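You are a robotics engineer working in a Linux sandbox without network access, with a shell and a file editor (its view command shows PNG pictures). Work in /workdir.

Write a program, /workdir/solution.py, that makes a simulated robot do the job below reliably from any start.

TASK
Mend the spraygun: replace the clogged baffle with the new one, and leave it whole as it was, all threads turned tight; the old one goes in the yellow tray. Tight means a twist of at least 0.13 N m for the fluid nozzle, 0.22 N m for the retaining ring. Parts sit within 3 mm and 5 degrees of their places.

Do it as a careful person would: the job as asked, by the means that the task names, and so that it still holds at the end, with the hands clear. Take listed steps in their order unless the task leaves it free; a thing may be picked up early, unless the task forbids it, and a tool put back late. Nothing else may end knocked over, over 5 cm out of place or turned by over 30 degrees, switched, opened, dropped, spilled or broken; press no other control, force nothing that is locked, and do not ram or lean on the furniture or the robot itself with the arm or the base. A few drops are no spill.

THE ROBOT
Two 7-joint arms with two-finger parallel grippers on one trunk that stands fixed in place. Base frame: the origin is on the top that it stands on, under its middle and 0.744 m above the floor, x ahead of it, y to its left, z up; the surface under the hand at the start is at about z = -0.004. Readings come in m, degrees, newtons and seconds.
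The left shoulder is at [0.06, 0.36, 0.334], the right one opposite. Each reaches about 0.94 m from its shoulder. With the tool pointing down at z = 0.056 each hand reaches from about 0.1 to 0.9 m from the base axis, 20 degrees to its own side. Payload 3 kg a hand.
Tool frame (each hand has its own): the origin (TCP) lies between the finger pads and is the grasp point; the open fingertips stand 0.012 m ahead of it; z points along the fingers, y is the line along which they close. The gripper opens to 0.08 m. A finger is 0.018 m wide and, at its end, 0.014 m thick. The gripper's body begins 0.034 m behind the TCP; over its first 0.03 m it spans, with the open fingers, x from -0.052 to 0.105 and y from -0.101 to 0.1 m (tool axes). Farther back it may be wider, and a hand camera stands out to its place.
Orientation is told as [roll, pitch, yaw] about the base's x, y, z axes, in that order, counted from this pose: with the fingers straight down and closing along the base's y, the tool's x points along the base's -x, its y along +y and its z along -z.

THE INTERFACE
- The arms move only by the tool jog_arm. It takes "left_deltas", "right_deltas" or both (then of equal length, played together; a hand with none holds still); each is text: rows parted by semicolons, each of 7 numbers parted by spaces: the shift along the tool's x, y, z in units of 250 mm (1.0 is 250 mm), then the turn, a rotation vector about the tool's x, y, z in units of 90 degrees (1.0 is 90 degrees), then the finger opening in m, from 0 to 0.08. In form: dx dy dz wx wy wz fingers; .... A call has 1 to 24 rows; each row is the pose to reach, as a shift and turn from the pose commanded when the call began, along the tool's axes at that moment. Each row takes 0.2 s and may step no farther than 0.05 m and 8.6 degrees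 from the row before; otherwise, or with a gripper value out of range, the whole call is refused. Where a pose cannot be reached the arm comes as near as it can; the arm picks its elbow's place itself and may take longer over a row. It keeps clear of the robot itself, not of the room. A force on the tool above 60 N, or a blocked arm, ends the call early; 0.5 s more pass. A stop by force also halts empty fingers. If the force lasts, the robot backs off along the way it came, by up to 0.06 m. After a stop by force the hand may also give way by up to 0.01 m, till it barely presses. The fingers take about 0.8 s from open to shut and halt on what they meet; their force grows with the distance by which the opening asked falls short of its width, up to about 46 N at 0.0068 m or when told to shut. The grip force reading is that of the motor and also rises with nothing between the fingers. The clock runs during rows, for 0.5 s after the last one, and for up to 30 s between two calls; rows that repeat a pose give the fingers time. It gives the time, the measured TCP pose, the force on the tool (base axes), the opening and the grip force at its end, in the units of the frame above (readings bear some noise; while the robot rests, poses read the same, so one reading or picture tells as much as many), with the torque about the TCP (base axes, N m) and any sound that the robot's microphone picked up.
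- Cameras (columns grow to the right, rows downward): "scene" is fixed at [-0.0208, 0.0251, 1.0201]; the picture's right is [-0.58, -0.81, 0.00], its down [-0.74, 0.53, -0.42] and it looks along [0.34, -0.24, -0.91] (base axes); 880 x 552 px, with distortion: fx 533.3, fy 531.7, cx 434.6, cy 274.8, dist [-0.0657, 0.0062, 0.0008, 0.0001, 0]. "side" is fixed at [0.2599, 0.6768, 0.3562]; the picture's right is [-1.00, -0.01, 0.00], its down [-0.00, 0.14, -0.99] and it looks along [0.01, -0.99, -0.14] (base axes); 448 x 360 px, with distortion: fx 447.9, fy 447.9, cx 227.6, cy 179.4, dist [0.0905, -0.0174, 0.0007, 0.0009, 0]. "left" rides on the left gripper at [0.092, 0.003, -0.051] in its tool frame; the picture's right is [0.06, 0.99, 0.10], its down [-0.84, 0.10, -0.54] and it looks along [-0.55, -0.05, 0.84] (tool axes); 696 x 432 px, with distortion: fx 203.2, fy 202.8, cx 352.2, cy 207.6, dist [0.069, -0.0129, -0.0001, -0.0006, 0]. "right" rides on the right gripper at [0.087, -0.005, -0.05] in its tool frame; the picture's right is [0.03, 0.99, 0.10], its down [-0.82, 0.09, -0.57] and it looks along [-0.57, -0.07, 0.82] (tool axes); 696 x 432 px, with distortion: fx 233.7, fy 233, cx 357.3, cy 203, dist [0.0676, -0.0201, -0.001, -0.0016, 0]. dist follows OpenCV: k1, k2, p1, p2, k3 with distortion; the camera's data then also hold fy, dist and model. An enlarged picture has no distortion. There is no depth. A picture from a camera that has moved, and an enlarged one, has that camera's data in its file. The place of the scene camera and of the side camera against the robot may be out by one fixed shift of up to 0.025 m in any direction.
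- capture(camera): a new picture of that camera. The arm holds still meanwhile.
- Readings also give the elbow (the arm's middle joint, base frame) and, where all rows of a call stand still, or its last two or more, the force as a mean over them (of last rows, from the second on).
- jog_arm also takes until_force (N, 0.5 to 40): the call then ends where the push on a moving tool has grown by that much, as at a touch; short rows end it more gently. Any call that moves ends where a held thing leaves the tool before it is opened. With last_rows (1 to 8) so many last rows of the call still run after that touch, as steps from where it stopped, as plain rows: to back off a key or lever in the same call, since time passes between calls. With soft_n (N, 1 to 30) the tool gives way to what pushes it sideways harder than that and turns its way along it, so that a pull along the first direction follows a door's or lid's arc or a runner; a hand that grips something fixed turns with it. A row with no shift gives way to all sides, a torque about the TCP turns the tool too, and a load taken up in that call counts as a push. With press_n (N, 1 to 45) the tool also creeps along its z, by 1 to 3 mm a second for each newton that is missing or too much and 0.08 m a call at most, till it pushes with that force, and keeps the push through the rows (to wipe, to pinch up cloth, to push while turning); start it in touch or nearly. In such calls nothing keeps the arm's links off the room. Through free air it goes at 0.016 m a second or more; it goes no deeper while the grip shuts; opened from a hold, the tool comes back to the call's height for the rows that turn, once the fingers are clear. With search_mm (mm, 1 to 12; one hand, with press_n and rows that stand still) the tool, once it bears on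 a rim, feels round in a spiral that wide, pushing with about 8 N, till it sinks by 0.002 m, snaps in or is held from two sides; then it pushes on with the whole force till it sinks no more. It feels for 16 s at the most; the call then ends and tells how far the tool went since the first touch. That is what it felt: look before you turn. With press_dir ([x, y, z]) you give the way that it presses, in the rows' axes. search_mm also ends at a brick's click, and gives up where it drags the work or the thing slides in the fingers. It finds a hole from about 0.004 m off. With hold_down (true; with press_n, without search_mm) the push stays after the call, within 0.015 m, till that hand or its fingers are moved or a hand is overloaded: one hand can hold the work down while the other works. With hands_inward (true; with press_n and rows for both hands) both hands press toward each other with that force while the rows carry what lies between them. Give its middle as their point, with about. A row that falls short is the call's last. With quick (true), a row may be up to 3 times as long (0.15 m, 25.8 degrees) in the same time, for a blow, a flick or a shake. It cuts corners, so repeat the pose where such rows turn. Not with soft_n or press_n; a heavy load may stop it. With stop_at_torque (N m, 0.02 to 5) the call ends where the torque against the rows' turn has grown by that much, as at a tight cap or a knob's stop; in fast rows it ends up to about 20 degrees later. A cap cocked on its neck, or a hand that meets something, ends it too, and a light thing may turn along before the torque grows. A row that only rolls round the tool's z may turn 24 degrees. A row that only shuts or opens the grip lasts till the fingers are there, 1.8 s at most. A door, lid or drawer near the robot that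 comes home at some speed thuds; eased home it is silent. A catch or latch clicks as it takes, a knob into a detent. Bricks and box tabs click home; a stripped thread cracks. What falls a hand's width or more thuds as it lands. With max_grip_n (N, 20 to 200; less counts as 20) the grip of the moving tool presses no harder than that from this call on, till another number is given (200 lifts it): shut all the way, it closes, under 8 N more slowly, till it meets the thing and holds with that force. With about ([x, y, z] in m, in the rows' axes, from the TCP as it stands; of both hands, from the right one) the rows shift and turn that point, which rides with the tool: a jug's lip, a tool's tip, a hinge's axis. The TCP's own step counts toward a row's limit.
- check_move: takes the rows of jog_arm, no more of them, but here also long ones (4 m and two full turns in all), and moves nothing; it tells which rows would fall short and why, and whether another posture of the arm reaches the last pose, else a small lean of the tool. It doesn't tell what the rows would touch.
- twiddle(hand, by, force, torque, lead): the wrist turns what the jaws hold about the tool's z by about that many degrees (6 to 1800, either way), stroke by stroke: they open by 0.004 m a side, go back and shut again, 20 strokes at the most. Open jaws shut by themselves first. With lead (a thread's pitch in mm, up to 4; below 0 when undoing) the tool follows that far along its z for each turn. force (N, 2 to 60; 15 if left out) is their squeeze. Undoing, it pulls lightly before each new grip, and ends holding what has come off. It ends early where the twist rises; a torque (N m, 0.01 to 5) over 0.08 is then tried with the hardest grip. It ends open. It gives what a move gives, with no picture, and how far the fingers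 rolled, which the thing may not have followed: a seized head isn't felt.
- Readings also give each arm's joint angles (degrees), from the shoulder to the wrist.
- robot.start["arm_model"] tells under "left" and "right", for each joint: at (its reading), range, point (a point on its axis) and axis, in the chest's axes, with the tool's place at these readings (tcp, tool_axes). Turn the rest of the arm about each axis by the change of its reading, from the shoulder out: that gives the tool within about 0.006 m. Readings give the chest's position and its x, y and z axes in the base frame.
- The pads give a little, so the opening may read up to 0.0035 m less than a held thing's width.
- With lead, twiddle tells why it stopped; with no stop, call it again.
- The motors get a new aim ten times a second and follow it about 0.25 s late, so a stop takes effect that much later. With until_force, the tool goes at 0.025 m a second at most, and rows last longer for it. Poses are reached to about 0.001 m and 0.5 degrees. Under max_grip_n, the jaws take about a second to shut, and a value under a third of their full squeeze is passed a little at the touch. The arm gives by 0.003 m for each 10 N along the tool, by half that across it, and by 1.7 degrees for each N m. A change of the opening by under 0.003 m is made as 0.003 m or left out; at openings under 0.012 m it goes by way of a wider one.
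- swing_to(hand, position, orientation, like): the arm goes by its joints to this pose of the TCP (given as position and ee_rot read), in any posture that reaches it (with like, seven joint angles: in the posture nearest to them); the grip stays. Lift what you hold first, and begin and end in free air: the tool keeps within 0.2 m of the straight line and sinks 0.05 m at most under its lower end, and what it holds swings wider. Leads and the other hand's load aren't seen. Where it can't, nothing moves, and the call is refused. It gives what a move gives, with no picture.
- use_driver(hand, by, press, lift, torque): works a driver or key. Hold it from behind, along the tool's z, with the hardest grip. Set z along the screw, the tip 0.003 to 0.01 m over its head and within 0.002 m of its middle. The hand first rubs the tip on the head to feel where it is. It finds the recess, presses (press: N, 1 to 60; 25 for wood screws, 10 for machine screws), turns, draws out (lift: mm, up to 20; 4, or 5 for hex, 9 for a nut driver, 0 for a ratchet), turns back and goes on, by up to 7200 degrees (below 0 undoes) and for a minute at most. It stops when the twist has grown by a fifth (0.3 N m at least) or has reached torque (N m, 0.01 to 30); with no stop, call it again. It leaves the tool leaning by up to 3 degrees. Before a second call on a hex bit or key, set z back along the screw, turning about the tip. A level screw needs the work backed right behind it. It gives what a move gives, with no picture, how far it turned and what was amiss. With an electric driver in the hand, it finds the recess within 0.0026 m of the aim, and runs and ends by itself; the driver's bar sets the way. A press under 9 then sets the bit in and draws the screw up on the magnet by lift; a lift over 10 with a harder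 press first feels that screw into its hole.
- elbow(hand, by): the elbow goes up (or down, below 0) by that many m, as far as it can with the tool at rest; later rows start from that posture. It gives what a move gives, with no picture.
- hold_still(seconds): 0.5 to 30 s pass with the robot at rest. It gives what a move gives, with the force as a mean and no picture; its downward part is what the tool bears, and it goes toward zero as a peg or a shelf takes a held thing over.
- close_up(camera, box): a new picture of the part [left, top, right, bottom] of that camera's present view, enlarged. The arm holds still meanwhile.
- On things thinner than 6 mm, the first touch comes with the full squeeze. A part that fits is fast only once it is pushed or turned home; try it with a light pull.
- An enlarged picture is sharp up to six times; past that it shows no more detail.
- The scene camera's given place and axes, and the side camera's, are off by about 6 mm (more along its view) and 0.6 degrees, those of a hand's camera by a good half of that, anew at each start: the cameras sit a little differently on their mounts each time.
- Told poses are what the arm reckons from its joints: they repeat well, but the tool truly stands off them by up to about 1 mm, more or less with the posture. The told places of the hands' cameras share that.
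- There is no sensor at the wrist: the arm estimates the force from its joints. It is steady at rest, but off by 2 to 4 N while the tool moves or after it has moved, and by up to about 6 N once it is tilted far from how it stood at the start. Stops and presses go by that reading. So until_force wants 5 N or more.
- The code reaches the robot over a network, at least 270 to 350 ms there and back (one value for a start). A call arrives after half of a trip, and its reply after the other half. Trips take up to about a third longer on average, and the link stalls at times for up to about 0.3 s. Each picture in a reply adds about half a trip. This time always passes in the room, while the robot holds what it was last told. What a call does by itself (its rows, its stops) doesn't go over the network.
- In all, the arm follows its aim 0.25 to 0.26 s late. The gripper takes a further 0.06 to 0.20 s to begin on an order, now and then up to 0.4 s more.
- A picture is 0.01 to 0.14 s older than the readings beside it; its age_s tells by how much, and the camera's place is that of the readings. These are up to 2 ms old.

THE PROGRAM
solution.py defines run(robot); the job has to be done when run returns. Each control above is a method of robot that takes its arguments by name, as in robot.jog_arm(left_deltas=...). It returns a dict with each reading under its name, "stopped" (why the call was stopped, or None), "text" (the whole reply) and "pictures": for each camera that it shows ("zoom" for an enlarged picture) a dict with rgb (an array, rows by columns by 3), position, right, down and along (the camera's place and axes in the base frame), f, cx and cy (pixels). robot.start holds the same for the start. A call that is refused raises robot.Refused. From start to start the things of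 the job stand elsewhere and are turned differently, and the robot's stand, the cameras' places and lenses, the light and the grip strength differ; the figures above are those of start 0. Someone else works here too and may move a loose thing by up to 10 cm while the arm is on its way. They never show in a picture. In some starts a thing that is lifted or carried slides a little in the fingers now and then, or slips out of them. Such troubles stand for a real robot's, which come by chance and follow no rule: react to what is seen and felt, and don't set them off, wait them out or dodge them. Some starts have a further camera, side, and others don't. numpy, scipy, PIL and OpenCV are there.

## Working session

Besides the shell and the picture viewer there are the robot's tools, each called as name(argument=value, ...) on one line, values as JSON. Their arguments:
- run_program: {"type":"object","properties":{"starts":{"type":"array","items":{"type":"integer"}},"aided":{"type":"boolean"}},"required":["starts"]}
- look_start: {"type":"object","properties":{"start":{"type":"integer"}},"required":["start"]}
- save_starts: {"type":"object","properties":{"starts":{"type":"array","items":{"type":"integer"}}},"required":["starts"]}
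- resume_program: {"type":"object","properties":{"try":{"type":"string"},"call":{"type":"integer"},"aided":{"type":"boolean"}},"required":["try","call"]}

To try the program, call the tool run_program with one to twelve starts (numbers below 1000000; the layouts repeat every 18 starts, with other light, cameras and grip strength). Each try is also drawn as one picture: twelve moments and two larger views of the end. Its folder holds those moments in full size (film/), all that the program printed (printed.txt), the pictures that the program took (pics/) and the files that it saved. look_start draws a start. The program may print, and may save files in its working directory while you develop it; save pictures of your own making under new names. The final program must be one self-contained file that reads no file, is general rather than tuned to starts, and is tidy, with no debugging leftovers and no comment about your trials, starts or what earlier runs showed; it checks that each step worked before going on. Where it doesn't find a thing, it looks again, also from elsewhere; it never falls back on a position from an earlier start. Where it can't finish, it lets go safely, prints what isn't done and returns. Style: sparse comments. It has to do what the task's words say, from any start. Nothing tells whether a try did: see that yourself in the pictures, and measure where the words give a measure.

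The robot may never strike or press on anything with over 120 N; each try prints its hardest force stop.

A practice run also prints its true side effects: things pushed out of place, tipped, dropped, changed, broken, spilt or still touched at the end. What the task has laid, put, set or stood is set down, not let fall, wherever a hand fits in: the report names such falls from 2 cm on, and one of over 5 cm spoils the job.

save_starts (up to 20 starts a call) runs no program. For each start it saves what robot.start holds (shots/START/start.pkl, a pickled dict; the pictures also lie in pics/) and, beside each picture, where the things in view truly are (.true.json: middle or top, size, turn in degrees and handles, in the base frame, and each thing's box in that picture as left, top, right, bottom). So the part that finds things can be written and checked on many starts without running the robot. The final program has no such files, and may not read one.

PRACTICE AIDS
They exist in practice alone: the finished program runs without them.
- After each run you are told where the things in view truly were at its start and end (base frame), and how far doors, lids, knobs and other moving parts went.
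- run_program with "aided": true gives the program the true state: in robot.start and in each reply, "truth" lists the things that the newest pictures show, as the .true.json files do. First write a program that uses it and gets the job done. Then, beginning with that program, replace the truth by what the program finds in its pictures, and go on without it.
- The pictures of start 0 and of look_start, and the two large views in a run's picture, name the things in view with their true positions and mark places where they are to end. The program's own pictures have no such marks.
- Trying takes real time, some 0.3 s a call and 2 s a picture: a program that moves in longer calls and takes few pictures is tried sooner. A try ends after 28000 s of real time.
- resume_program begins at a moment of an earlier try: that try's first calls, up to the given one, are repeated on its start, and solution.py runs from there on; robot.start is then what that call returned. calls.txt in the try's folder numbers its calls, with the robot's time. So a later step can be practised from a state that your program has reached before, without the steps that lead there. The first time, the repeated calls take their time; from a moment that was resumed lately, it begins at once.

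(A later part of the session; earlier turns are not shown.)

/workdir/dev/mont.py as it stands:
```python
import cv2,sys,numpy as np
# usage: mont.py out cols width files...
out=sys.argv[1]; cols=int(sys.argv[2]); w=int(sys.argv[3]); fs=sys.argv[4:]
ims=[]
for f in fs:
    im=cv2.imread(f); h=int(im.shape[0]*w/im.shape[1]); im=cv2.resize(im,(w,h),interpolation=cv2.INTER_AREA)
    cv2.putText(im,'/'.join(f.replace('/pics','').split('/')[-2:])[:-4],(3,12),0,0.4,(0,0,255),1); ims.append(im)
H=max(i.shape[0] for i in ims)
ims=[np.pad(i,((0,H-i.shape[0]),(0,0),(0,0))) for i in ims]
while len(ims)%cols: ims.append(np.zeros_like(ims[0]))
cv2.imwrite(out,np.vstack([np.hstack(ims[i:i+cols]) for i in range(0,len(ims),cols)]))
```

run_program(starts=[236,237,238,239,240,241,242,243,244,245,246,247])

```text
start 236: the program ran to its end; ended at 1090 s after 394 calls; force stops 0; side effects: none; picture: runs/057_start236/film.png
truly, at the start (base frame, m): baffle middle [0.309, -0.017, -0.001], turned -147.0 degrees; air cap middle [0.266, -0.05, 0.157], turned -86.0 degrees; retaining ring middle [0.266, -0.05, 0.136], turned -86.0 degrees; yellow tray top [0.132, -0.123, -0.002], turned -18.0 degrees; leaflet middle [0.578, -0.272, 0.134], turned -75.0 degrees; cleaner tin middle [0.59, 0.316, 0.06], turned -50.0 degrees
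truly, at the end (base frame, m): baffle middle [0.266, -0.049, 0.136], turned -106.0 degrees; air cap middle [0.266, -0.049, 0.157], turned -86.0 degrees; retaining ring middle [0.266, -0.05, 0.136], turned -135.0 degrees; clogged baffle middle [0.129, -0.122, 0.003], turned 19.0 degrees; yellow tray top [0.132, -0.124, -0.002], turned -18.0 degrees
done: find the gun
done: find the new baffle
done: take the retaining ring off
done: take the air cap off
done: take the fluid nozzle out
done: put the clogged baffle in the tray
done: fit the new baffle
done: fit and tighten the fluid nozzle
done: fit the air cap
the fingers met something on their way down; trying again
done: fit and tighten the retaining ring
done: see that the clogged baffle is in the tray

start 237: the program ran to its end; ended at 1184 s after 426 calls; force stops 0; side effects: none; picture: runs/057_start237/film.png
truly, at the start (base frame, m): baffle middle [0.077, -0.154, 0.003], turned 100.0 degrees; air cap middle [0.258, 0.016, 0.162], turned -92.0 degrees; retaining ring middle [0.258, 0.016, 0.141], turned -92.0 degrees; yellow tray top [0.257, -0.326, 0.002], turned -84.0 degrees; leaflet middle [0.534, -0.023, 0.121], turned -106.0 degrees; yellow tray middle [0.257, -0.326, 0.01], turned -84.0 degrees
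truly, at the end (base frame, m): baffle middle [0.258, 0.016, 0.141], turned 68.0 degrees; air cap middle [0.258, 0.016, 0.162], turned -92.0 degrees; retaining ring middle [0.258, 0.016, 0.141], turned 152.0 degrees; clogged baffle middle [0.255, -0.299, 0.007], turned -107.0 degrees; yellow tray top [0.257, -0.326, 0.002], turned -84.0 degrees
done: find the gun
done: find the new baffle
done: take the retaining ring off
done: take the air cap off
done: take the fluid nozzle out
done: put the clogged baffle in the tray
the fingers did not close on the new baffle; trying again
done: fit the new baffle
done: fit and tighten the fluid nozzle
the air cap slipped out of the fingers; trying again
the air cap slipped out of the fingers; trying again
no good grip was found on the air cap; trying again
done: fit the air cap
done: fit and tighten the retaining ring
done: see that the clogged baffle is in the tray

start 238: the program ran to its end; ended at 1040 s after 344 calls; force stops 0; side effects: none; picture: runs/057_start238/film.png
truly, at the start (base frame, m): baffle middle [0.345, -0.158, -0.004], turned 55.0 degrees; air cap middle [0.192, -0.081, 0.163], turned -50.0 degrees; retaining ring middle [0.192, -0.081, 0.141], turned -50.0 degrees; yellow tray top [0.463, -0.295, -0.006], turned -40.0 degrees; leaflet middle [0.486, 0.066, 0.129], turned -44.0 degrees; yellow tray middle [0.463, -0.295, 0.002], turned -40.0 degrees
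truly, at the end (base frame, m): baffle middle [0.192, -0.081, 0.141], turned 91.0 degrees; air cap middle [0.193, -0.081, 0.163], turned -50.0 degrees; retaining ring middle [0.192, -0.081, 0.141], turned -82.0 degrees; clogged baffle middle [0.462, -0.295, -0.001], turned -95.0 degrees; yellow tray top [0.463, -0.295, -0.006], turned -40.0 degrees; cleaner tin middle [0.219, 0.492, 0.057], turned -43.0 degrees
done: find the gun
done: find the new baffle
done: take the retaining ring off
done: take the air cap off
done: take the fluid nozzle out
done: put the clogged baffle in the tray
done: fit the new baffle
done: fit and tighten the fluid nozzle
done: fit the air cap
done: fit and tighten the retaining ring
done: see that the clogged baffle is in the tray

start 239: the program ran to its end; ended at 1210 s after 416 calls; force stops 0; side effects: none; picture: runs/057_start239/film.png
truly, at the start (base frame, m): baffle middle [0.257, -0.075, 0.0], turned 80.0 degrees; air cap middle [0.297, -0.081, 0.158], turned -87.0 degrees; retaining ring middle [0.297, -0.081, 0.137], turned -87.0 degrees; yellow tray top [0.276, -0.318, -0.001], turned -124.0 degrees; leaflet middle [0.503, -0.167, 0.137], turned -84.0 degrees; yellow tray middle [0.276, -0.318, 0.007], turned -124.0 degrees
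truly, at the end (base frame, m): baffle middle [0.297, -0.081, 0.138], turned 97.0 degrees; air cap middle [0.297, -0.081, 0.158], turned -87.0 degrees; retaining ring middle [0.297, -0.081, 0.137], turned -65.0 degrees; clogged baffle middle [0.278, -0.323, 0.004], turned 125.0 degrees; yellow tray top [0.276, -0.318, -0.001], turned -124.0 degrees
done: find the gun
done: find the new baffle
done: take the retaining ring off
done: take the air cap off
done: take the fluid nozzle out
done: put the clogged baffle in the tray
done: fit the new baffle
done: fit and tighten the fluid nozzle
done: fit the air cap
done: fit and tighten the retaining ring
done: see that the clogged baffle is in the tray

start 240: the program ran to its end; ended at 1200 s after 418 calls; force stops 0; side effects: none; picture: runs/057_start240/film.png
truly, at the start (base frame, m): baffle middle [0.217, -0.031, -0.003], turned 50.0 degrees; air cap middle [0.161, -0.031, 0.17], turned 130.0 degrees; retaining ring middle [0.161, -0.031, 0.147], turned 130.0 degrees; yellow tray top [0.156, 0.22, -0.004], turned -50.0 degrees
truly, at the end (base frame, m): baffle middle [0.161, -0.031, 0.148], turned 98.0 degrees; air cap middle [0.161, -0.031, 0.17], turned 130.0 degrees; retaining ring middle [0.161, -0.031, 0.147], turned -171.0 degrees; clogged baffle middle [0.157, 0.217, 0.001], turned 115.0 degrees; yellow tray top [0.156, 0.22, -0.004], turned -50.0 degrees
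done: find the gun
done: find the new baffle
done: take the retaining ring off
done: take the air cap off
done: take the fluid nozzle out
done: put the clogged baffle in the tray
done: fit the new baffle
done: fit and tighten the fluid nozzle
done: fit the air cap
done: fit and tighten the retaining ring
done: see that the clogged baffle is in the tray

start 241: the program ran to its end; ended at 1109 s after 355 calls; force stops 0; side effects: none; picture: runs/057_start241/film.png
truly, at the start (base frame, m): baffle middle [0.164, -0.258, 0.002], turned -6.0 degrees; air cap middle [0.249, -0.012, 0.176], turned -86.0 degrees; retaining ring middle [0.249, -0.012, 0.153], turned -86.0 degrees; yellow tray top [0.054, -0.161, 0.0], turned -164.0 degrees; leaflet middle [0.536, -0.016, 0.13], turned -76.0 degrees
truly, at the end (base frame, m): baffle middle [0.249, -0.012, 0.153], turned 7.0 degrees; air cap middle [0.249, -0.012, 0.176], turned -85.0 degrees; retaining ring middle [0.249, -0.012, 0.153], turned -80.0 degrees; clogged baffle middle [0.053, -0.165, 0.006], turned 94.0 degrees; yellow tray top [0.054, -0.161, 0.0], turned -164.0 degrees
done: find the gun
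done: find the new baffle
done: take the retaining ring off
done: take the air cap off
done: take the fluid nozzle out
done: put the clogged baffle in the tray
done: fit the new baffle
done: fit and tighten the fluid nozzle
done: fit the air cap
done: fit and tighten the retaining ring
done: see that the clogged baffle is in the tray

start 242: the program ran to its end; ended at 1098 s after 381 calls; force stops 0; side effects: none; picture: runs/057_start242/film.png
truly, at the start (base frame, m): baffle middle [0.289, -0.394, -0.002], turned -169.0 degrees; air cap middle [0.291, -0.095, 0.17], turned -90.0 degrees; retaining ring middle [0.291, -0.095, 0.147], turned -90.0 degrees; yellow tray top [0.114, -0.161, -0.004], turned 5.0 degrees; leaflet middle [0.477, -0.216, 0.123], turned -84.0 degrees
truly, at the end (base frame, m): baffle middle [0.291, -0.094, 0.147], turned -10.0 degrees; air cap middle [0.291, -0.094, 0.17], turned -90.0 degrees; retaining ring middle [0.291, -0.095, 0.147], turned 8.0 degrees; clogged baffle middle [0.116, -0.157, 0.002], turned -129.0 degrees; yellow tray top [0.114, -0.161, -0.004], turned 5.0 degrees
done: find the gun
done: find the new baffle
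the retaining ring slipped out of the fingers; trying again
done: take the retaining ring off
done: take the air cap off
done: take the fluid nozzle out
done: put the clogged baffle in the tray
done: fit the new baffle
done: fit and tighten the fluid nozzle
done: fit the air cap
done: fit and tighten the retaining ring
done: see that the clogged baffle is in the tray

start 243: the program ran to its end; ended at 1109 s after 384 calls; force stops 0; side effects: none; picture: runs/057_start243/film.png
truly, at the start (base frame, m): baffle middle [0.133, -0.043, -0.005], turned -151.0 degrees; air cap middle [0.2, 0.091, 0.155], turned -91.0 degrees; retaining ring middle [0.2, 0.091, 0.134], turned -91.0 degrees; yellow tray top [0.076, -0.167, -0.006], turned 23.0 degrees; leaflet middle [0.393, -0.174, 0.117], turned -84.0 degrees
truly, at the end (base frame, m): baffle middle [0.2, 0.09, 0.135], turned 126.0 degrees; air cap middle [0.2, 0.091, 0.155], turned -91.0 degrees; retaining ring middle [0.2, 0.091, 0.134], turned -127.0 degrees; clogged baffle middle [0.079, -0.171, -0.001], turned -31.0 degrees; yellow tray top [0.077, -0.169, -0.006], turned 23.0 degrees
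done: find the gun
done: find the new baffle
done: take the retaining ring off
the air cap slipped out of the fingers; trying again
done: take the air cap off
done: take the fluid nozzle out
done: put the clogged baffle in the tray
done: fit the new baffle
done: fit and tighten the fluid nozzle
done: fit the air cap
done: fit and tighten the retaining ring
done: see that the clogged baffle is in the tray

start 244: the program ran to its end; ended at 1357 s after 425 calls; force stops 0; side effects: none; picture: runs/057_start244/film.png
truly, at the start (base frame, m): baffle middle [0.179, -0.077, -0.002], turned -51.0 degrees; air cap middle [0.078, -0.092, 0.16], turned 85.0 degrees; retaining ring middle [0.078, -0.092, 0.138], turned 85.0 degrees; yellow tray top [0.184, 0.132, -0.004], turned -58.0 degrees
truly, at the end (base frame, m): baffle middle [0.079, -0.092, 0.139], turned 5.0 degrees; air cap middle [0.079, -0.092, 0.16], turned 84.0 degrees; retaining ring middle [0.078, -0.092, 0.138], turned 84.0 degrees; clogged baffle middle [0.19, 0.13, 0.002], turned 160.0 degrees; yellow tray top [0.184, 0.132, -0.004], turned -58.0 degrees
done: find the gun
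done: find the new baffle
the retaining ring slipped out of the fingers; trying again
done: take the retaining ring off
done: take the air cap off
done: take the fluid nozzle out
done: put the clogged baffle in the tray
done: fit the new baffle
done: fit and tighten the fluid nozzle
done: fit the air cap
done: fit and tighten the retaining ring
done: see that the clogged baffle is in the tray

start 245: the program ran to its end; ended at 1138 s after 404 calls; force stops 0; side effects: none; picture: runs/057_start245/film.png
truly, at the start (base frame, m): baffle middle [0.406, 0.048, -0.003], turned -52.0 degrees; air cap middle [0.378, -0.164, 0.172], turned 92.0 degrees; fluid nozzle middle [0.378, -0.164, 0.162], turned 32.0 degrees; retaining ring middle [0.378, -0.164, 0.149], turned 92.0 degrees; yellow tray top [0.481, 0.145, -0.004], turned 170.0 degrees
truly, at the end (base frame, m): baffle middle [0.379, -0.164, 0.149], turned -174.0 degrees; air cap middle [0.378, -0.164, 0.172], turned -89.0 degrees; fluid nozzle middle [0.378, -0.164, 0.161], turned 78.0 degrees; retaining ring middle [0.378, -0.164, 0.149], turned -43.0 degrees; clogged baffle middle [0.479, 0.146, 0.001], turned 121.0 degrees; yellow tray top [0.481, 0.145, -0.004], turned 170.0 degrees
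done: find the gun
done: find the new baffle
done: take the retaining ring off
the air cap slipped out of the fingers; trying again
the air cap slipped out of the fingers; trying again
done: take the air cap off
done: take the fluid nozzle out
done: put the clogged baffle in the tray
done: fit the new baffle
done: fit and tighten the fluid nozzle
done: fit the air cap
done: fit and tighten the retaining ring
done: see that the clogged baffle is in the tray

start 246: the program ran to its end; ended at 1115 s after 392 calls; force stops 0; side effects: none; picture: runs/057_start246/film.png
truly, at the start (base frame, m): baffle middle [0.31, -0.06, 0.003], turned -169.0 degrees; air cap middle [0.136, -0.025, 0.169], turned -50.0 degrees; retaining ring middle [0.136, -0.025, 0.147], turned -50.0 degrees; yellow tray top [0.038, -0.165, 0.001], turned -99.0 degrees; leaflet middle [0.412, 0.073, 0.137], turned -53.0 degrees
truly, at the end (base frame, m): baffle middle [0.136, -0.025, 0.147], turned -173.0 degrees; air cap middle [0.135, -0.025, 0.169], turned -50.0 degrees; retaining ring middle [0.136, -0.025, 0.147], turned -106.0 degrees; clogged baffle middle [0.032, -0.171, 0.007], turned 69.0 degrees; yellow tray top [0.038, -0.165, 0.001], turned -99.0 degrees
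done: find the gun
done: find the new baffle
done: take the retaining ring off
done: take the air cap off
done: take the fluid nozzle out
done: put the clogged baffle in the tray
done: fit the new baffle
done: fit and tighten the fluid nozzle
done: fit the air cap
the fingers did not close on the retaining ring; trying again
done: fit and tighten the retaining ring
done: see that the clogged baffle is in the tray

start 247: the program ran to its end; ended at 1160 s after 373 calls; force stops 0; side effects: none; picture: runs/057_start247/film.png
truly, at the start (base frame, m): baffle middle [0.157, -0.221, 0.004], turned -143.0 degrees; air cap middle [0.117, -0.02, 0.179], turned -50.0 degrees; retaining ring middle [0.117, -0.02, 0.156], turned -50.0 degrees; yellow tray top [0.347, -0.317, 0.002], turned -42.0 degrees; leaflet middle [0.382, 0.1, 0.137], turned -44.0 degrees
truly, at the end (base frame, m): baffle middle [0.117, -0.02, 0.156], turned -108.0 degrees; air cap middle [0.117, -0.021, 0.179], turned -50.0 degrees; retaining ring middle [0.117, -0.02, 0.156], turned -8.0 degrees; clogged baffle middle [0.348, -0.315, 0.008], turned -110.0 degrees; yellow tray top [0.347, -0.317, 0.002], turned -42.0 degrees
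done: find the gun
done: find the new baffle
done: take the retaining ring off
done: take the air cap off
done: take the fluid nozzle out
done: put the clogged baffle in the tray
done: fit the new baffle
done: fit and tighten the fluid nozzle
the air cap slipped out of the fingers; trying again
done: fit the air cap
done: fit and tighten the retaining ring
done: see that the clogged baffle is in the tray
```

```bash
cd /workdir/dev; cmp ../solution.py ../runs/057_start247/solution.py && echo same file; grep -c slipped ../runs/057_start*/printed.txt | sed 's/.*start//;s/.printed.txt//' | tr '\n' ' '; python3 mont.py ../pics/m.jpg 4 380 $(for d in ../runs/057_start*; do ls $d/film/11_*; done); python3 mont.py ../pics/m2.jpg 4 330 $(for d in ../runs/057_start*; do ls $d/pics/*_zoom.png | tail -2 | head -1; done)
```

```text
same file
236:0 237:2 238:0 239:0 240:0 241:0 242:1 243:1 244:1 245:2 246:0 247:1 
```

View /workdir/pics/m.jpg

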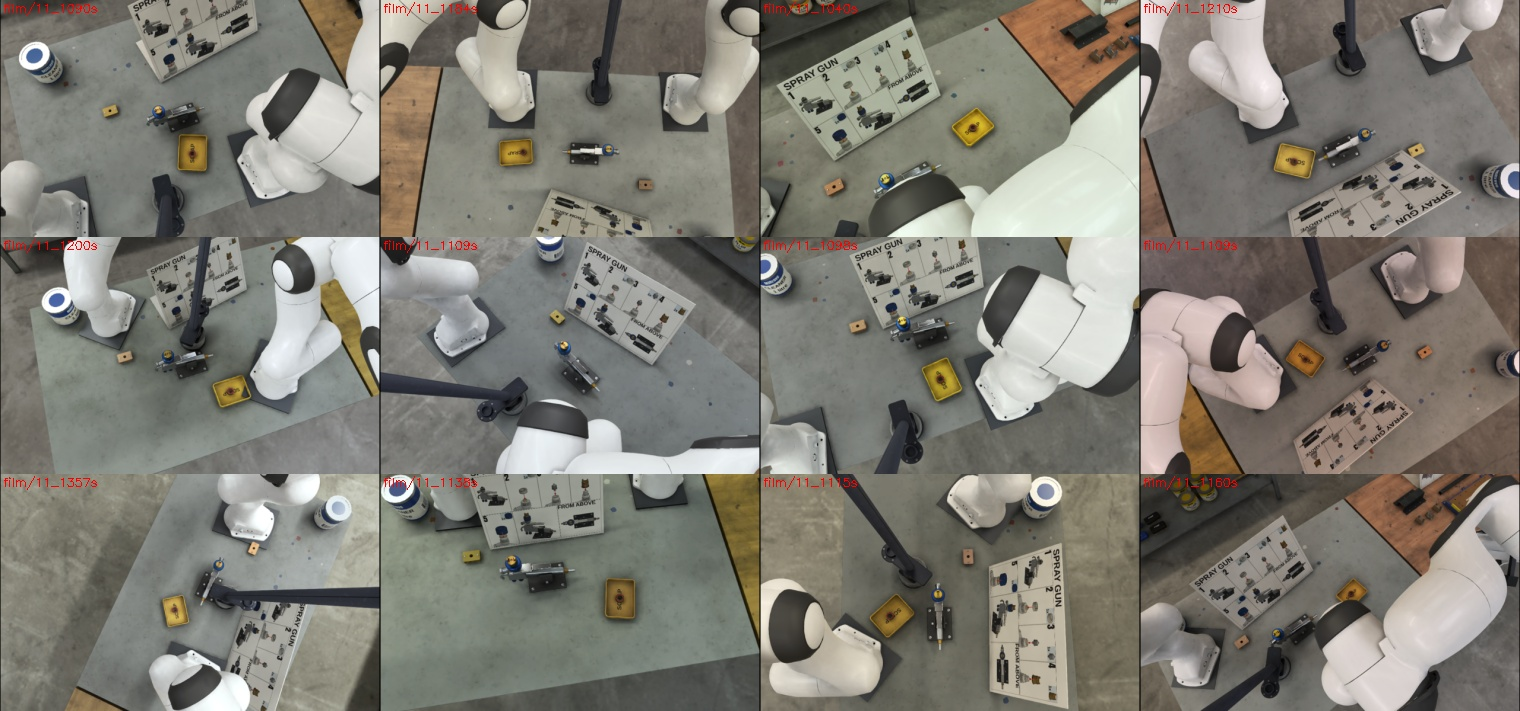

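View /workdir/pics/m2.jpg

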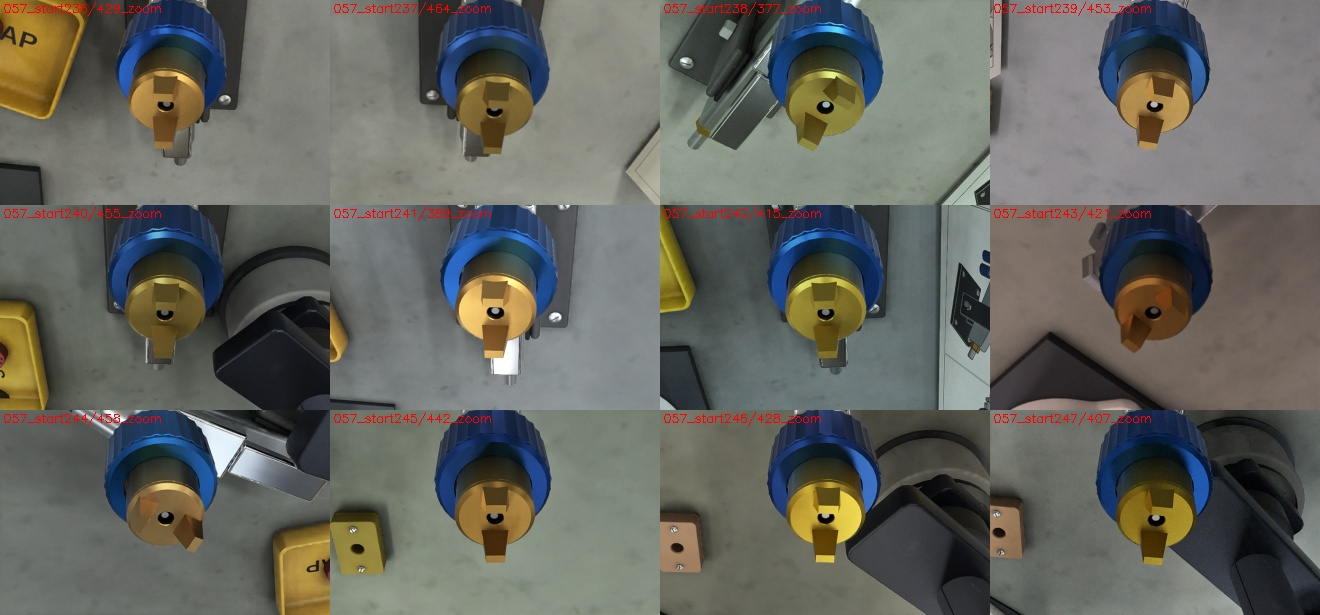

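```bash
cd /workdir; ls; wc solution.py; md5sum solution.py; python3 -m py_compile solution.py && echo compiled; grep -nE "open\(|np\.load|imread|pickle|truth|imwrite|\.save\(" solution.py | head -20; ls -dt */ | head; ls runs 2>/dev/null | tail -15
```

```text
data
dev
pics
runs
shots
solution.py
start0
  2419  13642 119691 solution.py
433c8cc08b6c29a9294102801d85351e  solution.py
compiled
928:    def open(self, opening=FULL_OPENING):
1533:            arm.open(max(arm.width + 0.012 * (not arm.opening), 0.03))
1557:                arm.open()
2071:            grasp.arm.open(min(grasp.arm.opening, self.opening(part)))
2100:        arm.open(self.opening(part))
2113:        arm.open(self.opening(part))
2200:        arm.open(arm.width + 0.013)
2206:            arm.open(self.opening(part, anyhow=True))
2241:            arm.open()
2322:        arm.open(self.opening(part))
2345:            arm.open(self.opening(cap))
2402:                    arm.open(arm.width + 0.013)
__pycache__/
runs/
dev/
pics/
data/
shots/
start0/
056_start97
056_start98
056_start99
057_start236
057_start237
057_start238
057_start239
057_start240
057_start241
057_start242
057_start243
057_start244
057_start245
057_start246
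057_start247
```

```bash
cd /workdir; grep -nE "^\s*#|  # " solution.py | head -80; echo; grep -nE "print\(" solution.py | head -60
```

```text
28:# ---------------------------------------------------------------- geometry
171:# ---------------------------------------------------------------- shapes
401:# ---------------------------------------------------------------- fitting shapes to pictures
547:# ---------------------------------------------------------------- the robot
970:# ---------------------------------------------------------------- the bench
1263:# ---------------------------------------------------------------- moving among the things
1541:# ---------------------------------------------------------------- looking
1784:# ---------------------------------------------------------------- places for a part
1979:# ---------------------------------------------------------------- the job

2285:        print(f"{trouble}; trying again")
2289:            print(further)
2415:            print(f"done: {steps.pop(0)[0]}")
2417:        print(f"stopped: {trouble}")
2418:        print("not done: " + "; ".join(name for name, _ in steps))
```

```bash
cd /workdir; rm -rf __pycache__; ls runs/057_start247; find runs/057_start247 -name "*.py" -exec md5sum {} \; ; md5sum solution.py; for d in runs/057_start*; do echo "== $d: $(grep -c '^done:' $d/printed.txt) done, $(grep -c 'not done' $d/printed.txt) not done"; grep -v '^done:' $d/printed.txt; done
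```

```text
calls.txt
film
film.png
pics
printed.txt
solution.py
433c8cc08b6c29a9294102801d85351e  runs/057_start247/solution.py
433c8cc08b6c29a9294102801d85351e  solution.py
== runs/057_start236: 11 done, 0 not done
the fingers met something on their way down; trying again
== runs/057_start237: 11 done, 0 not done
the fingers did not close on the new baffle; trying again
the air cap slipped out of the fingers; trying again
the air cap slipped out of the fingers; trying again
no good grip was found on the air cap; trying again
== runs/057_start238: 11 done, 0 not done
== runs/057_start239: 11 done, 0 not done
== runs/057_start240: 11 done, 0 not done
== runs/057_start241: 11 done, 0 not done
== runs/057_start242: 11 done, 0 not done
the retaining ring slipped out of the fingers; trying again
== runs/057_start243: 11 done, 0 not done
the air cap slipped out of the fingers; trying again
== runs/057_start244: 11 done, 0 not done
the retaining ring slipped out of the fingers; trying again
== runs/057_start245: 11 done, 0 not done
the air cap slipped out of the fingers; trying again
the air cap slipped out of the fingers; trying again
== runs/057_start246: 11 done, 0 not done
the fingers did not close on the retaining ring; trying again
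== runs/057_start247: 11 done, 0 not done
the air cap slipped out of the fingers; trying again
```

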